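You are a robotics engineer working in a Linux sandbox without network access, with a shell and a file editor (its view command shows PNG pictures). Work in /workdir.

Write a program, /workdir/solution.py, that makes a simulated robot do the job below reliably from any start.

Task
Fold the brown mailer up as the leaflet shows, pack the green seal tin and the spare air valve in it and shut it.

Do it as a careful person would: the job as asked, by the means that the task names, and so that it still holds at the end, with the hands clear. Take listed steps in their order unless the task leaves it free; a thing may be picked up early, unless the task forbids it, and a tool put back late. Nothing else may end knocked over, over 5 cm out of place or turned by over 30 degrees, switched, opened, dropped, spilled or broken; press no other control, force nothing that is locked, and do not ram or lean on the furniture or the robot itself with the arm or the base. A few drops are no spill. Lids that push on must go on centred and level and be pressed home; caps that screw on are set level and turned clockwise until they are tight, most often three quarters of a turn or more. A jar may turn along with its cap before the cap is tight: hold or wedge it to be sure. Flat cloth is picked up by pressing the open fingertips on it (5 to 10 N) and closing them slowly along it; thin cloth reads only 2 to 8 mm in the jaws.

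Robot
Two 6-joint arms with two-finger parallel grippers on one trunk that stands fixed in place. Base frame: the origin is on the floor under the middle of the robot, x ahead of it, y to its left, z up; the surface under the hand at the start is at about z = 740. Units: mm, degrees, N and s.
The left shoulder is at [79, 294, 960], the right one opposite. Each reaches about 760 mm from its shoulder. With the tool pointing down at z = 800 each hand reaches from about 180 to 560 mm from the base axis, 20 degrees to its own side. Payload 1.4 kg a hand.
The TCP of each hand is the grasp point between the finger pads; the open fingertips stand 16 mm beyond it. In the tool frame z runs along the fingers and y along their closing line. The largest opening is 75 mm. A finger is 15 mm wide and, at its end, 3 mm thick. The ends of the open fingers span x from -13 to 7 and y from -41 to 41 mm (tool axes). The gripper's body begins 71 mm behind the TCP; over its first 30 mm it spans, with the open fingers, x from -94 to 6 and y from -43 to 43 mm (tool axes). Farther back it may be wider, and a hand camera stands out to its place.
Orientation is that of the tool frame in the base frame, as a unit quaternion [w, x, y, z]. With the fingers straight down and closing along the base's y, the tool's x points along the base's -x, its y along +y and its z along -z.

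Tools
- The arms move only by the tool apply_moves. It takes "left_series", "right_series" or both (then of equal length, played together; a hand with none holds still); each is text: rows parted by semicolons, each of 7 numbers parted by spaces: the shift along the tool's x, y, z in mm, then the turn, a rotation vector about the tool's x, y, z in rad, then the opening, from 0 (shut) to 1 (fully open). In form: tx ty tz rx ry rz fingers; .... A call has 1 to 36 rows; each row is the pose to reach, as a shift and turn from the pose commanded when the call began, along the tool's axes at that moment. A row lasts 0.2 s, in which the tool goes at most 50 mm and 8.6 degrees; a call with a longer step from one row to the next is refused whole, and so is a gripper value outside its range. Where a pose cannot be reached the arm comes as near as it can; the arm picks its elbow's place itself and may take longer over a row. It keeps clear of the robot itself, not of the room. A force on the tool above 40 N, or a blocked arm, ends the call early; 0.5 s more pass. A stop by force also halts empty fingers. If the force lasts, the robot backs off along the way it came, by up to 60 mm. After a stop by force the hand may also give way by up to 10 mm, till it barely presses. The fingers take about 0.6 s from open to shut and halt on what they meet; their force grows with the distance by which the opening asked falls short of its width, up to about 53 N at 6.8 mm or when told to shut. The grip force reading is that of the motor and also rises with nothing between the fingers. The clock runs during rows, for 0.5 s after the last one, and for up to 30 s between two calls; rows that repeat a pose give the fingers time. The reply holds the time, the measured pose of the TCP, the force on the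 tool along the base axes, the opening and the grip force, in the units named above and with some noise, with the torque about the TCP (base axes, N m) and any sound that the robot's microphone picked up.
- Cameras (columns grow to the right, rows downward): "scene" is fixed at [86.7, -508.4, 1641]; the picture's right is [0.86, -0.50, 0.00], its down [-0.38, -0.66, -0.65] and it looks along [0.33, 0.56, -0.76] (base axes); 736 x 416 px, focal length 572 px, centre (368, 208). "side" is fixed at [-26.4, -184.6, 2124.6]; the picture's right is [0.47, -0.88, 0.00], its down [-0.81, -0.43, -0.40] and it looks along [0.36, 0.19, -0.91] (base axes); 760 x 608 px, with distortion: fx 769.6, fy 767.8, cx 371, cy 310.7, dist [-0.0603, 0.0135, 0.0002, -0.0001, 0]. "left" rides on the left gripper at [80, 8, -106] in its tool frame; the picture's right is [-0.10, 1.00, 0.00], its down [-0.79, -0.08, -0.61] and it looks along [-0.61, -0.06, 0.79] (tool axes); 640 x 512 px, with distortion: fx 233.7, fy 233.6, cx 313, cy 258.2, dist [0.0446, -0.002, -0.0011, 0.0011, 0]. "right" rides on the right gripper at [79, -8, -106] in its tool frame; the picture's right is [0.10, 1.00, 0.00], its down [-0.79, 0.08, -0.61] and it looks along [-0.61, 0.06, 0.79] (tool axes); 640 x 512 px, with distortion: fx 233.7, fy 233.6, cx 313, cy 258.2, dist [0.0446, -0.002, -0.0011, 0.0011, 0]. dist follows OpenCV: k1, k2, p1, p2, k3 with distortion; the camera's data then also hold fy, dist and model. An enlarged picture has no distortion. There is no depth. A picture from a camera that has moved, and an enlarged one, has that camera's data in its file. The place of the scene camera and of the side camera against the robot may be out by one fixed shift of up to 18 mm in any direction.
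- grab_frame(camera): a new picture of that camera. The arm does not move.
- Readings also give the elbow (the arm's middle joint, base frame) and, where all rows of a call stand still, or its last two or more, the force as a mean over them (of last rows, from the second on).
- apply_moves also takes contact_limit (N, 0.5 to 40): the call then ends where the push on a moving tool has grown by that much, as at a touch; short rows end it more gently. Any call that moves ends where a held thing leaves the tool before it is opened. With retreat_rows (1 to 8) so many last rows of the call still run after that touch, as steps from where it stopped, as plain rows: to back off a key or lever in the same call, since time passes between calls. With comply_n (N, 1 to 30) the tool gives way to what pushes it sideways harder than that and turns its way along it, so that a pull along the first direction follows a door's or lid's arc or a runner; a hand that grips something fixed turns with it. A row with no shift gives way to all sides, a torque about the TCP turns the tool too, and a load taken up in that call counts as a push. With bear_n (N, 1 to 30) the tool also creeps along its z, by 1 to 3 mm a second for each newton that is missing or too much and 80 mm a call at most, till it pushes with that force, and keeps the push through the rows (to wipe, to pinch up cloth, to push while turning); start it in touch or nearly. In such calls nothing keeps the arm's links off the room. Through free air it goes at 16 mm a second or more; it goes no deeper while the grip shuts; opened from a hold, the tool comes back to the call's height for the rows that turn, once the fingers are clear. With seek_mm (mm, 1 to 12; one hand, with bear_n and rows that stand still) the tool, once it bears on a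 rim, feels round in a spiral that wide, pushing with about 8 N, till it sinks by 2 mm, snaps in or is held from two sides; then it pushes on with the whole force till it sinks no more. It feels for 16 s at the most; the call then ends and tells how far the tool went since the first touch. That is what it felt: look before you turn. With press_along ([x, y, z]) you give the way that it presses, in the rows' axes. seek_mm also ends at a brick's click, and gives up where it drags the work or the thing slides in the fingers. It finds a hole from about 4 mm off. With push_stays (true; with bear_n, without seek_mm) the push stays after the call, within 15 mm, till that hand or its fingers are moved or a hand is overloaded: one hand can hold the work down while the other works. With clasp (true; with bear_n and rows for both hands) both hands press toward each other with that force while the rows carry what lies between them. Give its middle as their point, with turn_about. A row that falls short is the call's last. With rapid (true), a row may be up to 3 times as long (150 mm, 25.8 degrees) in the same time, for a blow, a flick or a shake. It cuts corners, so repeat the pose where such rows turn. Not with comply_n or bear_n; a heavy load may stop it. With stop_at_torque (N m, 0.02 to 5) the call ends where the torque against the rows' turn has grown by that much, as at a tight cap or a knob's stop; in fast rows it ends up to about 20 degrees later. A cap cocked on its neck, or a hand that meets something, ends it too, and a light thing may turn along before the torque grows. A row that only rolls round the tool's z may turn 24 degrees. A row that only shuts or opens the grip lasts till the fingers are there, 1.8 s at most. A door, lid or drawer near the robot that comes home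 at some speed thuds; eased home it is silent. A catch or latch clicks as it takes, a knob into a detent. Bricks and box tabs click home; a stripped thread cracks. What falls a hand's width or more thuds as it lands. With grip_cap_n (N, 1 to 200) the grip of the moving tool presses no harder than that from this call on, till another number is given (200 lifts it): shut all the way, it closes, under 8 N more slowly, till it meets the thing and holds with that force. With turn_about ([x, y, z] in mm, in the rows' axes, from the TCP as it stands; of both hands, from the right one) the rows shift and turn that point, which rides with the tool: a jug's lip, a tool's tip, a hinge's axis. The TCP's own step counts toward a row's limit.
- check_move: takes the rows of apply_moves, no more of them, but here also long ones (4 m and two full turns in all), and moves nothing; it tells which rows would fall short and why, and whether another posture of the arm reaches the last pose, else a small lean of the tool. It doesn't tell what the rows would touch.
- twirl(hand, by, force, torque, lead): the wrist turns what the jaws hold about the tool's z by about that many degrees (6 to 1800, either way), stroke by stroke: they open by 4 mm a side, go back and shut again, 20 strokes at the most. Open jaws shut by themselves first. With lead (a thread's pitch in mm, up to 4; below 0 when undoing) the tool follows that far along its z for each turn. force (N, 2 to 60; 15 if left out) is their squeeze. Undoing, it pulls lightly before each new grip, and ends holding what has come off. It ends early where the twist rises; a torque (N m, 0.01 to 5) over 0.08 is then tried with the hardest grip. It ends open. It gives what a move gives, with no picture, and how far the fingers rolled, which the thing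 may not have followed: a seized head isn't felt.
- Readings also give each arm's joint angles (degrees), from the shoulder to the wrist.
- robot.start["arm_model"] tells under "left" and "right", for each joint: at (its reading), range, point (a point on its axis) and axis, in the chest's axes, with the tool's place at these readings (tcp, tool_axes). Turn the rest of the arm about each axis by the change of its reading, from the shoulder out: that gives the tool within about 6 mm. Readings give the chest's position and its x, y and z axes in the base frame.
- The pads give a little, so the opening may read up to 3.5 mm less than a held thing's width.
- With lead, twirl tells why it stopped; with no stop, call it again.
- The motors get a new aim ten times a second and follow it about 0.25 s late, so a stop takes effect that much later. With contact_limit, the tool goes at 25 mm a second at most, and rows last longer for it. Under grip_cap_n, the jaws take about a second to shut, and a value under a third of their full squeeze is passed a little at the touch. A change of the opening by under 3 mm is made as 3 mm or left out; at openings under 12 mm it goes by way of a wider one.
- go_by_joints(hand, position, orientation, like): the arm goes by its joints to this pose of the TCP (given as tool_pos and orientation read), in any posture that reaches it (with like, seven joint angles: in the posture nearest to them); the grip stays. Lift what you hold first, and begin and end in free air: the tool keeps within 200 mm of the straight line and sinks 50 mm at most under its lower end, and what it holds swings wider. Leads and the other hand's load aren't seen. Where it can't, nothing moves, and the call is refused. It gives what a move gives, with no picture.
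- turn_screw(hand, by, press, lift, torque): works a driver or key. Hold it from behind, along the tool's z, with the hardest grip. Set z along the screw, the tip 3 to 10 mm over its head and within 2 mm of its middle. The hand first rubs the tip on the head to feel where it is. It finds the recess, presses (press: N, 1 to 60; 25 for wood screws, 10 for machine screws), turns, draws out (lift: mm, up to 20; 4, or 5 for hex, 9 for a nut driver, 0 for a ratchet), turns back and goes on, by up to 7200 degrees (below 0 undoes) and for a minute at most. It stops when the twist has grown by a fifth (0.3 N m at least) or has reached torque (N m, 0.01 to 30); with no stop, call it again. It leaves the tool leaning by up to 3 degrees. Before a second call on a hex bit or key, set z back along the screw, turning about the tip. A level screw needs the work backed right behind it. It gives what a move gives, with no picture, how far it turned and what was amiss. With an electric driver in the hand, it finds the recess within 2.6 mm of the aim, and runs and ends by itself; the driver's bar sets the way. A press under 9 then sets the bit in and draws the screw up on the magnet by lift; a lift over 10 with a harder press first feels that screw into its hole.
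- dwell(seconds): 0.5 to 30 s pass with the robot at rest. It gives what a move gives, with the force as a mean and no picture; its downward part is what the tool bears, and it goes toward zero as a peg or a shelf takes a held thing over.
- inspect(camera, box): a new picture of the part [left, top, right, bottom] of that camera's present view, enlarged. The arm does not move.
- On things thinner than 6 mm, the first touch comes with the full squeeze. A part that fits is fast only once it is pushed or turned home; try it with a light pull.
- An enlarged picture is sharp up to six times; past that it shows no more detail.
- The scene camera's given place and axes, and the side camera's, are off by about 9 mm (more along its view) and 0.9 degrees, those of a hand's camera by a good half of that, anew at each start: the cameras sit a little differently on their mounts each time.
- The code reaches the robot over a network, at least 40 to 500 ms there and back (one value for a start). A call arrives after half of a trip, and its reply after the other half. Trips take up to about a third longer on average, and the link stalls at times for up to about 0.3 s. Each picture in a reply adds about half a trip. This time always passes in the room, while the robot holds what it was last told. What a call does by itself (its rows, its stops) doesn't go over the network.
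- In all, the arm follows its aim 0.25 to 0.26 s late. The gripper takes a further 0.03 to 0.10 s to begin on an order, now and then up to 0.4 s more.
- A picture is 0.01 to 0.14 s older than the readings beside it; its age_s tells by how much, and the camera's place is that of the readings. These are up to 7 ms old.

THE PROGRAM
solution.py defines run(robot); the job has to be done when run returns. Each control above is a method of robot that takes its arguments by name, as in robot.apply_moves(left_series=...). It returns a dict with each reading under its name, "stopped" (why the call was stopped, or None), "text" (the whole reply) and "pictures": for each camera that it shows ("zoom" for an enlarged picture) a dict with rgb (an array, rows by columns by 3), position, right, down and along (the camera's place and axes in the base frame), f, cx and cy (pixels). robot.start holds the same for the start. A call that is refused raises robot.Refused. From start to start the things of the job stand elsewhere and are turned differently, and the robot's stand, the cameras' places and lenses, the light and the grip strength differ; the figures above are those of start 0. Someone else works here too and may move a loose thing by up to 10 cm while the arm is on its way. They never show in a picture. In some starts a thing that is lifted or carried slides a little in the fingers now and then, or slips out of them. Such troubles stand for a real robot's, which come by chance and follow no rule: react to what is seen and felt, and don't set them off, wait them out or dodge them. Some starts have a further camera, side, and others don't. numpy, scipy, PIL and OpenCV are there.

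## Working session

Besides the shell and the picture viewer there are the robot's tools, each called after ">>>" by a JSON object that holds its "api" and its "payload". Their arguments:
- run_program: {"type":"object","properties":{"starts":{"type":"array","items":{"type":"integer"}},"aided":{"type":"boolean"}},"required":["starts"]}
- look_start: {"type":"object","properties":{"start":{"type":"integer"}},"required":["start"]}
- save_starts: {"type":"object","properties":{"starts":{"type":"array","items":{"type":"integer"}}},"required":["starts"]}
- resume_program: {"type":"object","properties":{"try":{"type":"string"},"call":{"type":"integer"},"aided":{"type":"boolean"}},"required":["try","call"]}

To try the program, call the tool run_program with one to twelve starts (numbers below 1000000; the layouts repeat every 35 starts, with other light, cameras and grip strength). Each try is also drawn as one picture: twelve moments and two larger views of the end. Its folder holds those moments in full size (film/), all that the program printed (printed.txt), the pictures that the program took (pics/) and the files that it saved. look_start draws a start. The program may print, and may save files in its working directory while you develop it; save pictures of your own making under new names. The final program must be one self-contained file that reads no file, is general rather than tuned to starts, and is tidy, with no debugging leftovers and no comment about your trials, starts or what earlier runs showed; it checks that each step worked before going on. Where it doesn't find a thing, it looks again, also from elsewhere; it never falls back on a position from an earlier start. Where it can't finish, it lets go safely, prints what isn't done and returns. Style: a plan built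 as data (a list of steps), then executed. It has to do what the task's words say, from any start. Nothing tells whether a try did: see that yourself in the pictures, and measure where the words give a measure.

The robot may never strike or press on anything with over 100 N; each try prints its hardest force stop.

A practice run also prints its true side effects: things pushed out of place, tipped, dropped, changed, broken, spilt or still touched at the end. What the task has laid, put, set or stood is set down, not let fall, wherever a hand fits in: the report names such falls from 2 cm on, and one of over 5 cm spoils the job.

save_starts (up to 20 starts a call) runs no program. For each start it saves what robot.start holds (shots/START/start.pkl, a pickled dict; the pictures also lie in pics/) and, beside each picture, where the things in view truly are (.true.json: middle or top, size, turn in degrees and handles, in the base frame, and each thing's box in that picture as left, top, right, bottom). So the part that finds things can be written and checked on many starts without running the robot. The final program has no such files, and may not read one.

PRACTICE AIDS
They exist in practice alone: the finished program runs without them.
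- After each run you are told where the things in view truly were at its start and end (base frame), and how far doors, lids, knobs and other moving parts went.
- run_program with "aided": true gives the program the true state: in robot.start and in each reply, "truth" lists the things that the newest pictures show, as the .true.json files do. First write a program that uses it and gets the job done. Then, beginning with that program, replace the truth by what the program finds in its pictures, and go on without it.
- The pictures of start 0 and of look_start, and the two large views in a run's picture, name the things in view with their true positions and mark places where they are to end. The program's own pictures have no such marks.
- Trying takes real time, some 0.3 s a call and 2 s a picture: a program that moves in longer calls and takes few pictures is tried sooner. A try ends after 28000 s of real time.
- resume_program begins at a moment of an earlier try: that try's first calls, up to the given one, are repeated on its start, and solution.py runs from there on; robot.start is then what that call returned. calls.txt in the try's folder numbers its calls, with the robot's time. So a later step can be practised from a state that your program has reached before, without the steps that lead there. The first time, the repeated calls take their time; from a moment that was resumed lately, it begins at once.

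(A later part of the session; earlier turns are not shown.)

```bash
cd /workdir && mkdir -p old/lib112 && cp lib/*.py old/lib112/ && wc -l lib/*.py && cat lib/h_job.py
```

```text
   88 lib/a_math.py
  253 lib/b_arm.py
  160 lib/c_view.py
  197 lib/d_mailer.py
  129 lib/dev.py
   68 lib/e_eyes.py
  123 lib/f_poses.py
   83 lib/g_room.py
  731 lib/h_job.py
   55 lib/i_plan.py
 1887 total
# ---------------------------------------------------------------- the steps
# Each starts with free hands or with the hold that the step before has left, and raises Failed if its check fails.

CARRIER = {TIN: LEFT, VALVE: RIGHT}
GRIP_WIDTH = {TIN: (47, 56), VALVE: (19, 36)}
FULL_GRIP = 200
HELD_FRONT = 86
# Rows of the flap's angle, the fingers' outward lean, their opening and, if given, their push.
SIDE_RAISING = (30, 52, 0), (50, 52, 10), (70, 50, 25), (88, 48, 40)
SIDE_ROLLING = (20, 46, 40, 33), (45, 42, 42, 33), (70, 40, 44, 31), (95, 42, 48, 28)
SIDE_SETTING = (115, 34, 45, 28), (135, 22, 36, 29, 2), (160, 8, 22, 31, 1)


class Job:
    def __init__(self, robot):
        self.body = Body(robot)
        self.eyes = Eyes(self.body)
        self.move = self.body.move
        self.mailer = self.holder = self.room = None
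        self.stations, self.seen, self.locked = {}, {}, []
        self.floor = 0.0

    # ---- looking

    def watch(self, *hands):
        """Brings these hands to where they overlook the mailer."""
        away = {hand: pose for hand in hands for pose in [lookout(hand, self.mailer)]
                if np.linalg.norm(pose.tip - self.body.pose(hand).tip) > 30 or self.body.gap(hand) < 70}
        if away:
            self.move(away, step=40, swing=True)
        for hand, pose in away.items():
            if np.linalg.norm(self.body.lag(hand)) > 18:
                self.body.jump(hand, pose)

    def locate(self, *loose, doubt=15):
        """Corrects the mailer's place, which may be so many millimetres out, and its loose creases from both hands' pictures."""
        self.follow()
        views = [self.eyes.look(hand) for hand in HANDS]
        fits = [fit_mailer(views, self.mailer, loose, doubt)]
        if fits[0][1] > 0.07 and doubt >= 15:
            fits.append(fit_mailer(views, search_mailer(views, self.mailer, loose), loose, doubt))
        fitted, misfit = min(fits, key=lambda fit: fit[1])
        require(misfit < 0.15, "the mailer does not look as it should")
        self.mailer.place, self.mailer.angles = fitted.place, fitted.angles
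        if self.holder:
            self.attach(self.holder[0])

    def find_blank(self):
        """Finds the flat blank wherever it lies, first from the lookouts, then with the scene camera too."""
        self.watch(*HANDS)
        views = [self.eyes.look(hand) for hand in HANDS]
        for more in ([], ["scene"]):
            maps = [view.from_above(BOARD, 1.0 * view.card - view.table)[0] for view in views + [*map(self.eyes.grab, more)]]
            blank, share = match_blank(sum(maps), np.arange(0, 360, 4))
            if share > 0.9:
                self.mailer.place = blank.place
                return self.locate()
        raise Failed("the blank is not in view")

    def survey(self):
        """Finds table and blank, and calibrates both arms and their cameras on the blank."""
        body, eyes = self.body, self.eyes
        eyes.sightings = []
        for hand in HANDS:
            body.arms[hand].calibration = np.zeros(len(CALIBRATION_SPREAD))
            body.jump(hand, pointing(vec(320, -220 * SIDE[hand], TABLE + 200), 180, 5))
        self.move({hand: body.aimed(hand).moved(gap=75) for hand in HANDS}, hold=2)
        views = [eyes.look(hand) for hand in HANDS] + [eyes.grab("scene")]
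        edge = find_table(views)
        evidence = sum(view.from_above(BOARD, 1.0 * view.card - view.table)[0] for view in views)
        self.mailer, share = match_blank(evidence, np.arange(0, 360, 4))
        require(share > 0.6, "the blank is not in view")
        self.watch(*HANDS)
        for hand in HANDS:
            mounted = False
            for pose in calibration_tour(hand, *self.mailer.place[:2]):
                self.move({hand: pose}, step=40, swing=True, hold=1)
                view = eyes.look(hand)
                mounted = mounted or eyes.find_mount(hand, view)
                eyes.sight_blank(hand, view, self.mailer)
            self.watch(hand)
        for hand in HANDS:
            view = eyes.look(hand)
            eyes.sight_blank(hand, view, self.mailer)
            misses = [miss for miss, sighting in zip(eyes.miss, eyes.sightings) if sighting[0] == hand]
            require(sum(miss < 3 for miss in misses) >= max(6, len(misses) - 1), "the pictures of the blank disagree")
            views.append(view)
        for name in CARRIER:
            found = [each for each in (find_thing(view, name) for view in views) if each]
            self.seen[name] = min(found, key=lambda each: each[0])[1] if found else None
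        self.plan_stations(edge)

    def plan_stations(self, edge):
        for y, height in ((240, 170), (330, 210)):
            self.move({LEFT: pointing(vec(365, y, TABLE + height), 180, 28, 75)}, step=40, swing=True)
            leaflet = find_leaflet(self.eyes.look(LEFT), edge)
            if leaflet:
                self.room = Room(self.body.arms, edge, *leaflet)
                self.stations = {name: self.room.station(name) for name in STATIONS}
                return
        raise Failed("the leaflet is not in view")

    # ---- holding the mailer

    def attach(self, hand):
        pose = self.body.pose(hand)
        self.holder = hand, self.mailer.local(pose.tip), self.mailer.axes.T @ pose.R

    def follow(self):
        """Takes the mailer's place from the hand that holds it."""
        if self.holder:
            (hand, tip, axes), m = self.holder, self.mailer
            pose = self.body.pose(hand)
            m.place[2] = wrap(heading(pose.R[:, 1]) - heading(axes[:, 1]))
            m.place[:2] = (pose.tip - m.axes @ tip)[:2]

    def stands_at(self, station):
        off = self.mailer.place - self.stations[station]
        return np.linalg.norm(off[:2]) < 20 and abs(wrap(off[2])) < 5

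    def carry(self, station, lift=20):
        """Sets the held mailer down where the next step can reach it, and leans on it a little."""
        self.follow()
        (hand, tip, axes), start = self.holder, self.mailer.place
        way = self.stations[station] - start
        way[2] = wrap(way[2])

        def at(part, height, press=0):
            m = Mailer(start + part * way)
            return Pose(m.point(tip) + height * UP, m.axes @ axes, push=(0, 0, -press))

        parts = 0, 0.25, 0.5, 0.75, 1
        self.watch(OTHER[hand])
        self.move({hand: [at(part, lift) for part in parts] + [at(1, 10)],
                   OTHER[hand]: [lookout(OTHER[hand], Mailer(start + part * way)) for part in parts]}, step=20)
        self.move({hand: [at(1, 1), at(1, 1, 5)]}, step=4)
        require(self.body.gap(hand) > 1, "the mailer has slipped")
        self.locate()

    def bring(self, station):
        """Moves the box by its front wall, unless it stands well where it is."""
        self.watch(*HANDS)
        self.locate()
        if not self.stands_at(station) and self.room.spare(station, self.mailer.place).min() < 25:
            self.hold_front(RIGHT)
            self.carry(station, 10)
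            self.release_front(88)
            self.watch(RIGHT)
            self.locate()

    def present(self, hand):
        """Has the other hand hold the box where this one can work on its own side."""
        if self.holder and not self.stands_at(hand):
            self.carry(hand)
        (self.hold_side if OTHER[hand] in self.locked else self.hold_front)(OTHER[hand])
        if not self.stands_at(hand):
            self.carry(hand)

    def hold_front(self, hand):
        if self.holder and self.holder[0] == hand:
            return
        self.release_front()
        m = self.mailer
        self.watch(*HANDS)
        self.locate("back")
        angle = m.angles["front"]
        self.move({hand: front_grip(m, hand, angle, 50, up=100)}, step=35, swing=True)
        self.move({hand: front_grip(m, hand, angle, 50)}, step=15)
        self.body.settle(hand)
        self.move({hand: front_grip(m, hand, angle, 0)}, hold=2, grip_cap_n=FULL_GRIP)
        require(1 < self.body.gap(hand) < 5, "the front wall is not in the jaws")
        self.move({hand: front_grip(m, hand, HELD_FRONT, press=9)}, step=10)
        m.angles["front"] = HELD_FRONT
        self.attach(hand)
        self.locate()

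    def release_front(self, angle=80):
        if self.holder:
            self.follow()
            (hand, _, _), m, self.holder = self.holder, self.mailer, None
            lean = about(m.axes[:, 0], m.angles["front"] - angle)
            pose = self.body.pose(hand).turned(m.point(FRONT_CREASE), lean)
            m.angles["front"] = angle
            self.move({hand: pose}, step=10)
            self.move({hand: pose.moved(gap=36)}, hold=1)
            self.move({hand: [pose.moved(lean @ UP * 40), pose.moved(lean @ m.axes @ (30 * SIDE[hand], -25, 80))]}, step=25)

    def hold_side(self, hand, near=False):
        """Takes hold of a locked side wall."""
        if self.holder and self.holder[0] == hand:
            return
        m = self.mailer
        if not near:
            self.watch(*HANDS)
            self.locate()
            self.move({hand: side_grip(m, hand, 100, 30, y=-56)}, step=30, swing=True)
        self.move({hand: side_grip(m, hand, 36, 30)}, step=12, grip_cap_n=FULL_GRIP)
        self.body.settle(hand)
        self.move({hand: side_grip(m, hand, 36)}, hold=3, grip_cap_n=25)
        require(5 < self.body.gap(hand) < 14, "the side wall is not in the jaws")
        self.move({hand: side_grip(m, hand, 36, press=6)}, step=5)
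        self.attach(hand)

    def release_side(self, hand):
        self.follow()
        self.holder, pose = None, self.body.pose(hand)
        self.move({hand: [pose, pose.moved(gap=30)]}, step=10, hold=2, grip_cap_n=FULL_GRIP)
        self.move({hand: pose.moved(self.mailer.axes @ (0, -20, 70))}, step=20)

    def let_go(self):
        """Opens both hands and draws them back along their fingers."""
        self.follow()
        hands, self.holder = sorted(HANDS, key=lambda hand: self.body.arms[hand].push[2], reverse=True), None
        for hand in hands:
            pose = self.body.pose(hand)
            if pose.tip[2] < TABLE + 230:
                self.move({hand: pose}, step=10)
                self.move({hand: pose.moved(gap=min(75, self.body.gap(hand) + 20))}, hold=2, grip_cap_n=FULL_GRIP)
                self.move({hand: pose.moved(25 * UP - 55 * pose.R[:, 2])}, step=15)

    # ---- the loose things

    def find(self, name):
        """Looks for a thing from above: where it was last seen, then all over its side of the table."""
        hand = CARRIER[name]
        spots = [(self.room.edge + x, -SIDE[hand] * y) for y in (330, 480, 150) for x in (130, 300)]
        for spot in ([] if self.seen[name] is None else [self.seen[name]]) + spots:
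            for _ in range(3):
                toward = heading(self.body.arms[hand].shoulder[:2] - spot)
                poses = [pointing(vec(*spot, TABLE + 110) + level(toward) * (2 * lean - 30), toward, lean, 75)
                         for lean in (5, 10, 0, 15, -5, -10, *range(20, 75, 5))]
                pose = max(poses, key=lambda each: min(self.room.clearance(hand, each), 30))
                self.move({hand: pose}, step=40, swing=True)
                found = find_thing(self.eyes.look(hand), name)
                if not found:
                    break
                close, spot = np.linalg.norm(found[1] - spot) < 50, found[1]
                if close:
                    self.seen[name] = spot
                    return found[1:]
        raise Failed(f"the {name} is not in view")

    def best_grasp(self, name, centre, yaw, leans):
        """The camera's heading and the lean with which the thing can be taken; None if it is out of reach."""
        def spare(grasp):
            return min(self.room.clearance(CARRIER[name], pointing(vec(*centre, TABLE + height), *grasp)) for height in (9, 70))

        cameras = np.arange(90, 271, 15) if name == TIN else (yaw, yaw + 180)
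        grasp = max(((camera, lean) for camera in cameras for lean in leans),
                    key=lambda each: min(spare(each), 35) - abs(each[1] - PACKING_LEAN) / 10 - 2 * cos(each[0]))
        return grasp if spare(grasp) > 12 else None

    def pull_nearer(self, name, centre):
        hand = CARRIER[name]
        way = self.body.arms[hand].shoulder[:2] - centre
        require(np.linalg.norm(way) > 450, f"the {name} is out of reach")
        toward, goal = heading(way), centre + 150 * unit(self.parking(name) - centre)

        def at(place, height, press=0):
            return pointing(vec(*place, TABLE + height), toward, 48, 0, (0, 0, -press))

        self.move({hand: at(centre, 60)}, step=30, swing=True)
        self.body.settle(hand)
        self.move({hand: [at(centre, 24), at(centre, 22, 5), at(goal, 22, 5), at(goal, 24), at(goal, 90)]}, step=10)
        self.seen[name] = goal

    def pick(self, name, leans):
        """Takes a thing off the table; gives the lean of the grasp."""
        hand = CARRIER[name]
        for _ in range(5):
            centre, yaw = self.find(name)
            grasp = self.best_grasp(name, centre, yaw, leans)
            if grasp is None:
                self.pull_nearer(name, centre)
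                continue

            def at(height, gap=None):
                return pointing(vec(*centre, TABLE + height) + 6 * level(grasp[0]), *grasp, gap)

            self.move({hand: at(60, 75)}, step=30, swing=True, grip_cap_n=FULL_GRIP)
            self.body.settle(hand)
            found = find_thing(self.eyes.look(hand), name)
            if found and np.linalg.norm(found[1] - centre) < 15 and (name == TIN or abs(sin(found[2] - yaw)) < 0.25):
                centre = found[1]
                self.move({hand: at(28)}, step=15)
                self.body.settle(hand)
                self.move({hand: at(8)}, step=8)
                self.move({hand: at(8, 0)}, hold=3, grip_cap_n=25)
                self.require_held(name)
                self.move({hand: at(40)}, step=15)
                return grasp[1]
        raise Failed(f"the {name} can't be taken")

    def require_held(self, name):
        low, high = GRIP_WIDTH[name]
        require(low < self.body.gap(CARRIER[name]) < high, f"the {name} is not in the jaws")

    def set_down(self, name, pose):
        """Lowers the held thing from a little above this pose till it stands, and opens."""
        hand = CARRIER[name]
        self.require_held(name)
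        self.move({hand: [pose.moved(3 * UP), pose.moved(push=(0, 0, -1.5))]}, step=8, hold=1)
        self.move({hand: pose.moved(gap=self.body.gap(hand) + 9)}, hold=2, grip_cap_n=FULL_GRIP)

    def lane(self):
        """The limits to the right and left of what the mailer and the low hands sweep over."""
        y = {name: place[1] for name, place in self.stations.items()}
< truncated lines 320-451 >
... 55, along=2, lean=15), lifter_on_arc(m, 65, 88, 52, along=2, lean=15)]}, step=12)
        self.move({LEFT: [sweep(angle) for angle in np.linspace(90, 133, 4)]}, step=15)
        body.wait(3)
        self.move({LEFT: [sweep(angle, 0) for angle in np.linspace(130, 70, 4)] + [lifter(m, -100, 120, 20)]}, step=20)
        self.move({LEFT: lifter(m, -180, 150, 10), RIGHT: [back_pin(m, 25), back_pin(m, 130, y=150, lean=25)]}, step=25)
        m.angles["back"] = 78
        self.watch(*HANDS)
        self.locate("back")
        require(m.angles["back"] > 55, "the base does not stay up")

    def pry_front_edge(self, force):
        """Lifts the front edge by the friction of a pad that pushes against it, so that it stays off the table."""
        m = self.mailer

        def flat(y, height, inward=0, press=0):
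            return lifter(m, y, height, 8, inward, press, gap=70)

        def lifted(angle, push, radius=164.3):
            return lifter_on_arc(m, angle, radius, 8 + 0.8 * angle, push, floor=self.floor, gap=70)

        self.move({LEFT: flat(-124, 25)}, step=15)
        self.move({LEFT: [flat(-124, 10), flat(-124, -2, press=2)]}, step=6)
        self.floor = m.local(self.body.pose(LEFT).tip)[2]
        self.move({LEFT: [flat(-113, self.floor - 2, 3, 4), flat(-113, self.floor - 3, force, 7), lifted(2, force)]}, step=3)
        self.move({LEFT: [lifted(angle, force) for angle in (8, 15, 22, 29, 36)]}, step=6)
        self.move({LEFT: [lifted(26, 6), lifted(16, 3), lifted(12, 0, 182)]}, step=10)

    def scoop_front_edge(self):
        """Slips a slanting fingertip under the raised edge and lifts it; tells whether the blank came along."""
        m, floor = self.mailer, self.floor + 5

        def lifted(angle, radius, pitch, radial=0, along=0):
            return lifter_on_arc(m, angle, radius, pitch, radial, along, pitch - 55 if pitch > 55 else 0, floor)

        self.move({LEFT: lifter(m, -140, 30, 30)}, step=15, hold=2)
        self.move({LEFT: [lifter(m, -130, floor + 8, 45), lifter(m, -122, floor, 45, 0, 1)]}, step=8)
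        self.move({LEFT: [lifter(m, -104, floor, 45, 3, 1), lifted(8, 154, 55, 3), lifted(20, 150, 65, 2, 1), lifted(34, 138, 65, 1, 2)]}, step=6)
        m.angles["back"] = 34
        self.locate("back", doubt=2)
        if m.angles["back"] < 24:
            self.move({LEFT: lifted(25, 190, 45)}, step=15)
        return m.angles["back"] >= 24

    def raise_front(self):
        """Takes the front wall, brings the base down under it and creases it."""
        m, hand = self.mailer, RIGHT
        self.watch(*HANDS)
        self.locate("back")

        def grip(angle, tipped=0, **more):
            return front_grip(m, hand, angle, tipped=tipped, **more)

        tipped = m.angles["back"]
        self.move({hand: grip(tipped, tipped, gap=50, up=100)}, step=25, swing=True)
        self.move({hand: grip(tipped, tipped, gap=50)}, step=20)
        self.body.settle(hand)
        self.move({hand: grip(tipped, tipped, gap=0)}, hold=3, grip_cap_n=FULL_GRIP)
        require(1 < self.body.gap(hand) < 5, "the front wall is not in the jaws")
        self.move({hand: [grip(90 - 4 * part, tipped * part) for part in np.linspace(1, 0, 7)[1:]]}, step=15)
        m.tipped = False
        self.move({hand: [grip(angle, press=4) for angle in (100, 112, 124, 138)]}, step=10)
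        self.body.wait(8)
        self.move({hand: [grip(angle, press=2) for angle in (120, 100)] + [grip(HELD_FRONT, press=6)]}, step=15)
        m.angles.update(front=HELD_FRONT, back=62)
        self.locate("back")
        self.attach(hand)
        self.carry(LEFT, 30)

    def fold_ears(self, hand):
        m = self.mailer
        self.present(hand)

        def front(angle, radius=37, height=36, force=0):
            return ear_pusher(m, hand, -1, angle, np.interp(angle, (0, 90), (12, 0)), 0, radius, height, force)

        def back_from_behind(angle):
            forward = np.interp(angle, (0, 60), (10, 25))
            return ear_pusher(m, hand, 1, angle, forward, -95, 22 + 6 * sin(angle), 22 + 10 * sin(angle), 3.5)

        def back(angle, radius=31, force=0):
            return ear_pusher(m, hand, 1, angle, np.interp(angle, (20, 90), (38, 21)), 9, radius, 28, force)

        self.move({hand: front(-25, height=90)}, step=35, swing=True)
        self.move({hand: [front(-25)] + [front(angle, force=2) for angle in range(0, 141, 20)] + [front(168, force=4)]}, step=12)
        self.body.wait(5)
        self.move({hand: [front(130), front(100), front(65), front(55, 70, 70)]}, step=20)
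        m.angles[hand + " front ear"] = 95
        self.follow()
        self.move({hand: [leaning(m, hand, (x, y, 22), 48, 10, -90) for x, y in ((185, 20), (170, 92), (112, 92))]}, step=20)
        self.move({hand: [back_from_behind(angle) for angle in range(0, 91, 18)]}, step=12)
        self.follow()
        self.move({hand: [leaning(m, hand, (165, 15, 40), 48, 30, -95), leaning(m, hand, (150, 48, 30), 48, 38, 5)]
                   + [back(angle, force=2.5) for angle in range(22, 163, 20)] + [back(180, force=4.5)]}, step=12)
        self.body.wait(7)
        self.move({hand: [back(135, 26), back(100, 24), leaning(m, hand, (150, 20, 70), 48, 21, 10)]}, step=20)
        m.angles.update({hand + " back ear": 92, "back": 62})
        self.watch(hand)
        self.locate("back")

    def pinch_ears(self, hand, y, height, back=90):
        """Shuts the jaws lightly on what stands of the ears at this spot."""
        m = self.mailer
        self.move({hand: ear_grip(m, hand, y - 10, 90, 44, back=back)}, step=30, swing=True)
        self.move({hand: ear_grip(m, hand, y, height, 44, back=back)}, step=12, grip_cap_n=FULL_GRIP)
        self.move({hand: ear_grip(m, hand, y, height, 16, back=back)}, hold=1)
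        self.body.settle(hand)
        self.move({hand: ear_grip(m, hand, y, height, back=back)}, hold=6, grip_cap_n=6)
        require(1 < self.body.gap(hand) < 5, "the ear is not in the jaws")

    def square_walls(self, hand):
        """One hand draws the back wall upright by its ear; the other pinches both its ears, which holds both walls upright."""
        m, other = self.mailer, OTHER[hand]
        self.present(hand)
        back = m.angles["back"]
        self.pinch_ears(hand, 19, 28, back)
        self.move({hand: ear_grip(m, hand, 19, 28, back=back)}, hold=2, grip_cap_n=FULL_GRIP)
        self.move({hand: [ear_grip(m, hand, 19, 28, back=angle, press=3) for angle in np.linspace(back, 94, 4)[1:]]}, step=5)
        m.angles["back"] = 90
        self.release_front(82)
        self.attach(hand)
        self.watch(other)
        self.locate("back")
        self.pinch_ears(other, 4, 28)
        self.move({other: [ear_grip(m, other, 7, 24, press=8), ear_grip(m, other, 10, 21, press=16)]}, step=2)
        self.move({other: self.body.aimed(other)}, hold=3, grip_cap_n=FULL_GRIP)
        self.move({other: self.body.pose(other).moved(push=(0, 0, -8))}, step=5)
        m.angles["front"] = 90
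        self.release_side(hand)
        self.attach(other)
        self.watch(hand)
        self.locate("back")
        require(m.angles["back"] > 85, "the back wall is not upright")

    def raise_side(self, hand):
        """Lifts the box to get a fingertip under the side flap, and pushes the flap upright."""
        m, other = self.mailer, OTHER[hand]
        held = self.body.aimed(other)
        self.move({hand: straddle(m, hand, 250, 70, 52), other: held.moved(42 * UP)}, step=30, swing=True)
        self.move({hand: straddle(m, hand, 240, 12, 52)}, step=15)
        self.body.settle(hand)
        self.move({hand: straddle(m, hand, 200, 12, 52)}, step=10)
        self.move({hand: side_raiser(m, hand, 11, 52, 0, 1), other: held.moved(10 * UP)}, step=7)
        self.move({hand: side_raiser(m, hand, 15, 52, 0, 1), other: held}, step=3)
        self.move({hand: [side_raiser(m, hand, *row) for row in SIDE_RAISING]}, step=10)

    def roll_side(self, hand):
        """Rolls the inner wall over the ears and down."""
        m = self.mailer
        self.move({hand: [side_roller(m, hand, *row) for row in SIDE_ROLLING]}, step=7)
        m.angles.update({hand + " outer": 89, hand + " top": 90, hand + " inner": 12, hand + " front ear": 89, hand + " back ear": 89})
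        self.locate()
        for row in SIDE_SETTING:
            self.move({hand: side_roller(m, hand, *row)}, step=4)

    def click_side(self, hand):
        """Squeezes the inner wall against the outer one, and strokes it down in a slackening grip till its tab clicks."""
        m, body, clicks = self.mailer, self.body, self.body.clicks

        def grip(height, gap=0, press=0):
            return side_grip(m, hand, height, gap, press, 30, -12)

        for _ in range(7):
            self.move({hand: grip(31, 20)}, step=5, hold=1, grip_cap_n=FULL_GRIP)
            self.move({hand: grip(35)}, step=2, hold=3)
            for squeeze, height in ((16, 28), (10, 24), (7, 20), (4, 17)):
                if body.clicks == clicks and 6 < body.gap(hand) < 12:
                    self.move({hand: grip(height, press=7)}, step=1.5, hold=3, grip_cap_n=squeeze)
            if body.clicks > clicks:
                self.move({hand: body.pose(hand).moved(gap=30)}, hold=3, grip_cap_n=FULL_GRIP)
                m.angles.update({hand + " outer": 90, hand + " top": 85, hand + " inner": 95, "front": 89, "back": 90})
                return self.locked.append(hand)
        raise Failed("the side wall's tab has not clicked")

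    def lock_side(self, hand):
        other = OTHER[hand]
        self.present(hand)
        self.raise_side(hand)
        self.roll_side(hand)

    def finish_side(self, hand):
        other = OTHER[hand]
        self.click_side(hand)
        if len(self.locked) == 1:
            held = self.holder
            self.hold_side(hand, near=True)
            held, self.holder = self.holder, held
            self.release_side(other)
            self.holder = held
            self.watch(other)
            self.locate()
        else:
            self.move({hand: self.body.aimed(hand).moved(self.mailer.axes @ (0, -42, 75))}, step=20)
            self.carry("wings")
            self.release_side(other)

    def hold_lid(self, hand):
        """Pinches lid and flap together at their crease, and leans on the box through them."""
        m = self.mailer
        self.bring("wings")
        self.locate("lid")
        self.move({hand: lid_grip(m, hand, 0, 50, 100, 45, 36)}, step=30, swing=True)
        self.move({hand: lid_grip(m, hand, 0, -8, 55, 35, 36)}, step=15)
        self.body.settle(hand)
        self.move({hand: lid_grip(m, hand, 0, -8, 55, 35, 0)}, hold=3, grip_cap_n=FULL_GRIP)
        require(1 < self.body.gap(hand) < 5, "the lid is not in the jaws")
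        self.move({hand: lid_grip(m, hand, 0, -8, 55, 35, press=7)}, step=5)
        self.attach(hand)

    def fold_wing(self, hand):
        m, other = self.mailer, OTHER[hand]
        self.hold_lid(other)
        self.move({hand: wing_pusher(m, hand, 0, 90, 20)}, step=30, swing=True)
        self.follow()
        self.move({hand: wing_pusher(m, hand, 0, behind=20)}, step=15)
        self.move({hand: [wing_pusher(m, hand, angle, force=3) for angle in range(0, 161, 20)]}, step=10)
        self.body.wait(5)
        self.move({hand: [wing_pusher(m, hand, angle) for angle in (130, 100, 70)] + [wing_pusher(m, hand, 50, 80)]}, step=15)
        self.follow()
        self.holder = None
        self.move({other: lid_grip(m, other, 0, -8, 55, 35)}, step=5)
        self.move({other: lid_grip(m, other, 0, -8, 55, 35, 30)}, hold=2)
        self.move({other: [lid_grip(m, other, 0, 50, 100, 45), lid_grip(m, other, 0, 40, 170, 45)]}, step=25)
        m.angles[hand + " wing"] = 90
        self.watch(*HANDS)
        self.locate(hand + " wing")
        require(m.angles[hand + " wing"] > 84, "the wing springs back too far")

    def fold_flap(self, hand):
        m = self.mailer
        self.bring("flap")
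        self.locate("lid", "flap")

        def grip(angle, gap=None, press=0, up=24, x=30):
            return lid_grip(m, hand, angle, up, x, 30, gap, press)

        start = max(m.angles["flap"], 0)
        self.move({hand: grip(start, 36, up=65, x=70)}, step=30, swing=True)
        self.move({hand: grip(start, 36)}, step=15)
        self.body.settle(hand)
        self.move({hand: grip(start, 0)}, hold=3, grip_cap_n=FULL_GRIP)
        require(1 < self.body.gap(hand) < 5, "the flap is not in the jaws")
        self.move({hand: [grip(angle, press=8) for angle in np.linspace(start, 80, 5)]}, step=10)
        self.body.wait(3)
        self.move({hand: [grip(65, press=4), grip(50, press=2)]}, step=10)
        self.move({hand: grip(50, 24)}, hold=2)
        self.move({hand: grip(50, up=80, x=62)}, step=20)
        m.angles["flap"] = 46
        self.watch(hand)
        self.locate("lid", "flap")
        require(m.angles["flap"] > 30, "the flap springs back too far")

    def tuck_flap(self, hand):
        """Wedges lid and flap in the jaws, and swings them down till the flap is behind the front wall."""
        m, body = self.mailer, self.body
        self.watch(*HANDS)
        self.locate("lid", "flap")
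        lid, flap = m.angles["lid"], m.angles["flap"]
        self.move({hand: roof_grip(m, hand, lid, flap, 44, above=25)}, step=25, swing=True)
        self.move({hand: roof_grip(m, hand, lid, flap, 44, above=4)}, step=10)
        body.settle(hand)
        self.move({hand: [roof_grip(m, hand, max(lid, row[0]), *row[1:], press=4)
                          for row in ((2, 68, 46), (4, 88, 48), (8, 105, 44), (14, 120))]}, step=6)
        self.move({hand: body.aimed(hand).moved(gap=body.gap(hand) - 4, push=(0, 0, -4))}, hold=2)
        m.angles.update(lid=26, flap=120)
        self.locate("lid", "flap")
        pose, hinge = body.pose(hand), m.point(LID_CREASE)
        self.move({hand: [pose.turned(hinge, about(m.axes[:, 0], angle - m.angles["lid"]), push=(0, 0, -3))
                          for angle in np.linspace(m.angles["lid"], 72, 7)[1:]]}, step=6)
        self.move({hand: body.pose(hand).moved(gap=60)}, hold=2)
        self.move({hand: body.aimed(hand).moved(55 * UP)}, step=15)
        m.angles.update(lid=72, flap=102)
        self.watch(hand)
        self.locate("lid", "flap")
        require(m.angles["lid"] > 60 and m.angles["flap"] > 90, "the flap is not behind the front wall")

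    def press_lid(self, hand):
        m = self.mailer
        self.watch(*HANDS)
        self.locate("lid")

        def at(height, press=0):
            return m.tool(hand, (0, -25, height), (-0.4, 0.2, -1), (1, -1, 0), 0, (0, 0, -press))

        self.move({hand: at(125)}, step=25, swing=True)
        self.move({hand: [at(68, 2), at(64, 5)]}, step=6, hold=2)
        self.move({hand: at(130)}, step=15)
        m.angles.update(lid=90, flap=89)
        self.watch(hand)
        self.body.wait(3)
        self.locate("lid")
        require(m.angles["lid"] > 86, "the lid does not stay shut")
```

```bash
cd /workdir && cat lib/i_plan.py lib/f_poses.py lib/g_room.py
```

```text
# ---------------------------------------------------------------- the plan

@dataclass
class Step:
    name: str
    action: object
    arguments: tuple = ()
    tries: int = 3


PLAN = [
    Step("find the blank and calibrate", Job.survey),
    Step("make room: the valve", Job.clear, (VALVE,), 5),
    Step("make room: the tin", Job.clear, (TIN,), 5),
    Step("turn the blank", Job.turn_blank),
    Step("raise the back wall", Job.raise_back),
    Step("raise the front wall", Job.raise_front),
    Step("fold the left ears in", Job.fold_ears, (LEFT,)),
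    Step("fold the right ears in", Job.fold_ears, (RIGHT,)),
    Step("hold both walls upright", Job.square_walls, (RIGHT,), 1),
    Step("roll the right side in", Job.lock_side, (RIGHT,), 1),
    Step("lock the right side", Job.finish_side, (RIGHT,), 1),
    Step("roll the left side in", Job.lock_side, (LEFT,), 1),
    Step("lock the left side", Job.finish_side, (LEFT,), 1),
    Step("pack the valve", Job.pack, (VALVE, 33), 5),
    Step("pack the tin", Job.pack, (TIN, 25), 5),
    Step("fold the right wing", Job.fold_wing, (RIGHT,)),
    Step("fold the left wing", Job.fold_wing, (LEFT,)),
    Step("fold the tuck flap", Job.fold_flap, (RIGHT,)),
    Step("tuck the flap in", Job.tuck_flap, (RIGHT,)),
    Step("press the lid home", Job.press_lid, (RIGHT,)),
]


def carry_out(step, job, refusal):
    for _ in range(step.tries):
        try:
            step.action(job, *step.arguments)
            return True
        except (Failed, refusal) as trouble:
            print(f"{step.name}: {trouble}")
        try:
            job.let_go()
        except (Failed, refusal) as trouble:
            print(f"letting go: {trouble}")
    return False


def run(robot):
    job = Job(robot)
    for number, step in enumerate(PLAN):
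        if not carry_out(step, job, robot.Refused):
            print("Not done:", "; ".join(rest.name for rest in PLAN[number:]))
            return
    print("The mailer is folded, packed and shut.")
# ---------------------------------------------------------------- poses of the hands
# Those that take a hand are written for the right one and mirrored for the left.

X_AXIS = vec(1, 0, 0)
PACKING_LEAN = 26


def pointing(point, camera, lean, gap=None, push=(0, 0, 0)):
    """Fingers down, leaning toward the camera, which stands at this heading from them."""
    side = level(camera)
    return Pose(point, frame(-side * sin(lean) - UP * cos(lean), side), gap, push=push)


def lookout(hand, m):
    """Open fingers that point at the mailer from the hand's own side."""
    s, (x, y) = SIDE[hand], np.clip(m.place[:2], (410, -240), (460, 60))
    aside = 170 + 35 * max(0, s * cos(m.place[2]))
    return Pose(vec(x - 95, y - aside * s, TABLE + 150), frame((0.35, 0.55 * s, -0.75), (-0.5, -0.8 * s, 0)), 75)


def calibration_tour(hand, x, y):
    s = -SIDE[hand]
    for ahead, aside, height, yaw, inward, forward in (
            (0, 20, 110, 0, 0, 0), (0, 40, 50, -45, 0, 0), (-20, 40, 50, 0, 35, 0), (0, 20, 50, 90, 30, 0),
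            (0, 40, 50, 60, 0, 0), (20, 40, 50, 0, -5, 35), (-60, 70, 50, 20, -15, -5), (-30, 90, 60, -10, 50, 10)):
        axes = about(X_AXIS, -s * inward) @ about((0, 1, 0), -forward) @ about(UP, -s * yaw) @ np.diag([-1.0, 1, -1])
        yield Pose(vec(np.clip(x, 350, 410) + ahead, s * (aside + max(s * y, -20)), TABLE + height), axes, 75)


def back_pin(m, height, press=0, y=92, lean=52):
    """A shut fingertip that pins the back wall to the table."""
    return m.tool(RIGHT, (15, y, height), (-0.25, -sin(lean), -cos(lean)), X_AXIS, 0, (0, -press / 8, -press), vec(-1, 3, 16))


def lifter(m, y, height, pitch=-3, inward=0, press=0, lean=0, gap=0):
    """A fingertip at the blank's front edge: of shut jaws the inner one's back, of open jaws the outer one's pad."""
    along = (-sin(lean), sin(pitch) * cos(lean), -cos(pitch) * cos(lean))
    return m.tool(RIGHT, (25, y, height), along, X_AXIS, gap, (0, inward, -press), vec(-1, gap / 2 or -3, 16))


def lifter_on_arc(m, angle, radius=164.3, pitch=-3, radial=0, along=0, lean=0, floor=-2, gap=0):
    """The same fingertip on its way round the back crease."""
    return lifter(m, BACK_CREASE[1] - radius * cos(angle), floor + radius * sin(angle), pitch,
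                  radial * cos(angle) + along * sin(angle), radial * sin(angle) - along * cos(angle), lean, gap)


def front_grip(m, hand, angle, gap=None, press=0, up=33, tipped=0):
    """Jaws on the front wall, which stands at this angle to the table."""
    x, lean = 40, 24
    rise = vec(0, -cos(angle), sin(angle))
    foot = BACK_CREASE + vec(x, -103 * cos(tipped), 103 * sin(tipped))
    return m.tool(hand, foot + up * rise, -rise * cos(lean) - X_AXIS * sin(lean), X_AXIS, gap, (0, 0, -press))


def leaning(m, hand, point, outward, forward, camera, gap=0, push=(0, 0, 0)):
    along = (-np.tan(np.radians(outward)), np.tan(np.radians(forward)), -1)
    return m.tool(hand, point, along, level(camera), gap, push)


def ear_pusher(m, hand, end, angle, forward, camera, radius, height, force=0):
    """A shut fingertip behind the front (end -1) or back (end 1) ear, folded so far."""
    point = (90 + radius * cos(angle) + 8 * sin(angle), end * (51.5 - radius * sin(angle) + 8 * cos(angle)), height)
    return leaning(m, hand, point, 48, forward, camera, push=force * vec(-sin(angle), -end * cos(angle), 0))


def straddle(m, hand, x, height, outward=0, gap=0, push=(0, 0, 0), forward=30, y=-16):
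    """Jaws across a side wall, placed by the inner fingertip."""
    pose = leaning(m, hand, (x, y, height), outward, forward, -90, gap, push)
    across = pose.R[:, 1] * np.sign(pose.R[:, 1] @ m.axes[:, 0] * SIDE[hand])
    return pose.moved(across * gap / 2, push=pose.push)


def side_raiser(m, hand, angle, outward, gap, force=1.5):
    """The inner fingertip under the side flap, raised so far."""
    radius = np.interp(angle, (10, 50), (108, 92))
    x, height = 93.3 + radius * cos(angle) + 4 * sin(angle), 1.5 + radius * sin(angle) - 4 * cos(angle)
    return straddle(m, hand, x, height, outward, gap, force * vec(-sin(angle), 0, cos(angle)))


def side_roller(m, hand, angle, outward, gap, radius, force=3, press=0):
    """The inner fingertip on the inner wall, rolled so far over the outer one."""
    centre = vec(np.interp(angle, (0, 180), (93.3, 86.6)), np.interp(angle, (0, 90, 180), (63, 66, 63)))
    x, height = centre + radius * vec(-sin(angle), cos(angle)) + 2.5 * vec(cos(angle), sin(angle))
    return straddle(m, hand, x, height, outward, gap, -force * vec(cos(angle), 0, sin(angle)) - press * UP)


def side_grip(m, hand, height, gap=0, press=0, forward=32, y=-16):
    """Jaws centred on a standing side wall."""
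    return straddle(m, hand, 90 - gap / 2, height, 0, gap, (0, 0, -press), forward, y)


def ear_grip(m, hand, y, height, gap=0, press=0, back=90):
    """Jaws across the ears; they turn with the back wall, which stands at this angle."""
    pose = straddle(m, hand, 90 - gap / 2, height, 0, gap, forward=44, y=y)
    return pose.turned(m.point(BACK_CREASE), about(m.axes[:, 0], back - 90), gap, (0, 0, -press))


def packer(m, hand, x, y, height):
    """Jaws that carry a thing over or into the box."""
    return m.tool(hand, (x, y, height), (0, sin(PACKING_LEAN), -cos(PACKING_LEAN)), (0, -1, 0))


def lid_grip(m, hand, flap, up, x, lean, gap=None, press=0):
    """Jaws on the tuck flap, folded so far, over the upright lid; below the crease they hold the lid too."""
    rise = vec(0, -sin(flap), cos(flap))
    return m.tool(hand, LID_CREASE + vec(x, 0, 99.5) + up * rise, -rise * cos(lean) - X_AXIS * sin(lean), X_AXIS, gap, (0, 0, -press))


def wing_pusher(m, hand, angle, radius=32, behind=7, up=62, force=0):
    """A shut fingertip behind a wing of the upright lid, folded so far."""
    point = LID_CREASE + vec(82 + radius * cos(angle) + behind * sin(angle), behind * cos(angle) - radius * sin(angle), up)
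    return m.tool(hand, point, (-sin(58), 0, -cos(58)), (0, -0.3, 1), 0, force * vec(-sin(angle), -cos(angle), 0))


def roof_grip(m, hand, lid, flap, gap=None, above=0, press=0):
    """Upright jaws over the flap's crease, the front fingertip on the flap and the other on the lid."""
    tip = LID_CREASE + 99.5 * vec(0, -sin(lid), cos(lid)) + 38 * vec(0, -sin(lid + flap), cos(lid + flap))
    tip = tip + (2 + above) * vec(0, cos(lid + flap), sin(lid + flap))
    if gap is None:
        gap = ((LID_CREASE - tip) @ vec(0, cos(lid), sin(lid)) + BOARD / 2) / cos(lid)
    return m.tool(hand, tip + vec(5, gap / 2, 0), (-sin(32), 0, -cos(32)), X_AXIS, gap, (0, 0, -press), vec(6, 0, 16))


# ---------------------------------------------------------------- where to work

STAND_FRONT, STAND_TOP = 150, 930
HAND_BALLS = vec((80, 0, -122, 20), (-75, 40, -65, 25), (-75, -40, -65, 25), (-15, 40, -65, 22), (-15, -40, -65, 22), (0, 0, 5, 12))
WALLS_UP = {"front": 90, "back": 60}
BOXED = {"front": 90, "back": 90, **{f"{hand} {part}": 90 for hand in HANDS for part in ("front ear", "back ear", "outer", "top", "inner")}}


def blank_poses(m):
    return {LEFT: [lifter(m, -130, 5, 45), lifter_on_arc(m, 20, 150, 65, lean=10), lifter_on_arc(m, 12, 182, 18, gap=70), lifter_on_arc(m, 36, pitch=37, gap=70), lifter(m, -180, 150, 10), lifter_on_arc(m, 45, 105, 55, lean=15), lifter_on_arc(m, 133, 66, 12, lean=15)],
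            RIGHT: [back_pin(m, 3), back_pin(m, 130, y=150, lean=25), front_grip(m, RIGHT, 80, up=100, tipped=80), front_grip(m, RIGHT, 138)]}


def holding_poses(m, hand):
    return [front_grip(m, hand, 91), front_grip(m, hand, 78), ear_grip(m, hand, 10, 17) if hand == LEFT else side_grip(m, hand, 36)]


def side_poses(m, hand):
    return [leaning(m, hand, (170, 92, 22), 48, 10, -90), leaning(m, hand, (150, 48, 30), 48, 38, 5),
            ear_pusher(m, hand, -1, 0, 12, 0, 37, 36), ear_pusher(m, hand, -1, 140, 0, 0, 37, 36), ear_pusher(m, hand, 1, 145, 21, 9, 31, 28),
            straddle(m, hand, 250, 70, 52), straddle(m, hand, 240, 14, 52), side_raiser(m, hand, 88, 48, 40), side_grip(m, hand, 100, 30, y=-56)]


def wing_poses(m, hand):
    return [wing_pusher(m, hand, 0, 90, 20), wing_pusher(m, hand, 0), wing_pusher(m, hand, 160), lid_grip(m, hand, 0, -8, 55, 35),
            lid_grip(m, hand, 0, 50, 100, 45), packer(m, hand, 30, -30, 92), packer(m, hand, 30, -11, 11)]


# Name -> (the place wished for, the least distance from the table's edge, the mailer's shape, the hands' farthest poses).
STATIONS = {
    "blank": ((410, -45, 183), 85, {}, blank_poses),
    LEFT: ((415, -130, -89), 80, WALLS_UP, lambda m: {LEFT: side_poses(m, LEFT), RIGHT: holding_poses(m, RIGHT)}),
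    RIGHT: ((415, -5, -90), 80, WALLS_UP, lambda m: {RIGHT: side_poses(m, RIGHT) + [ear_grip(m, RIGHT, 9, 90, 44, back=60)], LEFT: holding_poses(m, LEFT)}),
    "wings": ((415, -5, -89), 80, BOXED, lambda m: {hand: wing_poses(m, hand) for hand in HANDS}),
    "flap": ((435, -35, -108), 80, BOXED,
             lambda m: {RIGHT: [lid_grip(m, RIGHT, 80, 24, 30, 30), roof_grip(m, RIGHT, 0, 46, 44, above=25)]}),
}


class Room:
    """What the arms have to mind: the table's edge, the leaflet, the robot's stand and their own limits."""

    def __init__(self, arms, edge, corner, facing):
        self.arms, self.edge, self.corner = arms, edge, corner
        self.leaflet_axes = about(UP, facing) @ about((0, 1, 0), LEAFLET_LEAN)

    def leaflet_gap(self, points):
        depth, along, up = ((points - self.corner) @ self.leaflet_axes).T
        return np.linalg.norm([np.minimum(depth, 0), np.minimum(along, 0), np.maximum(up - LEAFLET_HEIGHT, 0)], axis=0) - np.maximum(
            np.minimum(depth, along), 0)

    def clearance(self, hand, pose):
        """Millimetres that the hand and wrist have to spare at this pose; a degree in a joint counts for 2.5."""
        arm = self.arms[hand]
        q = arm.solve(pose.p, pose.R)
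        (_, _, forearm, wrist), _ = arm.chain(q)
        housing = wrist - 60 * (level(q[0]) * cos(q[1:4].sum()) - UP * sin(q[1:4].sum()))
        balls = np.r_[pose.p + HAND_BALLS[:, :3] @ pose.R.T, [wrist, housing, forearm]]
        radii = np.r_[HAND_BALLS[:, 3], 30, 35, 42]
        stand = np.maximum(balls[:, 0] - STAND_FRONT, balls[:, 2] - STAND_TOP) + 10
        joints = 2.5 * min((q - JOINT_LOW).min(), (JOINT_HIGH - q).min())
        stretch = 2 * (UPPER_ARM + FOREARM) * (1 - cos((q[2] - ELBOW_BEND) / 2))
        return min(joints, stretch, (np.minimum(self.leaflet_gap(balls), stand) - radii).min())

    def spare(self, name, place):
        """The clearances of the mailer and the hands when it stands here for the work of this station."""
        _, inset, angles, poses = STATIONS[name]
        m = Mailer(place, angles)
        hands = [self.clearance(hand, pose) for hand, each in poses(m).items() for pose in each]
        return vec(*hands, self.leaflet_gap(m.outline()[0]).min() + 10, 40 + 2 * (place[0] - self.edge - inset))

    def station(self, name):
        """The place nearest to the wished one that leaves enough to spare."""
        wish = vec(*STATIONS[name][0])

        def shortfalls(place):
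            return np.r_[np.maximum(40 - self.spare(name, place), 0), (place - wish) * (0.15, 0.08, 0.5)]

        starts = [wish + (x, y, yaw) for x in (0, -45) for y in (0, -110, 45) for yaw in (0, 6)]
        start = min(starts, key=lambda place: np.linalg.norm(shortfalls(place)))
        return least_squares(shortfalls, start, x_scale=(20, 20, 4), max_nfev=12).x
```

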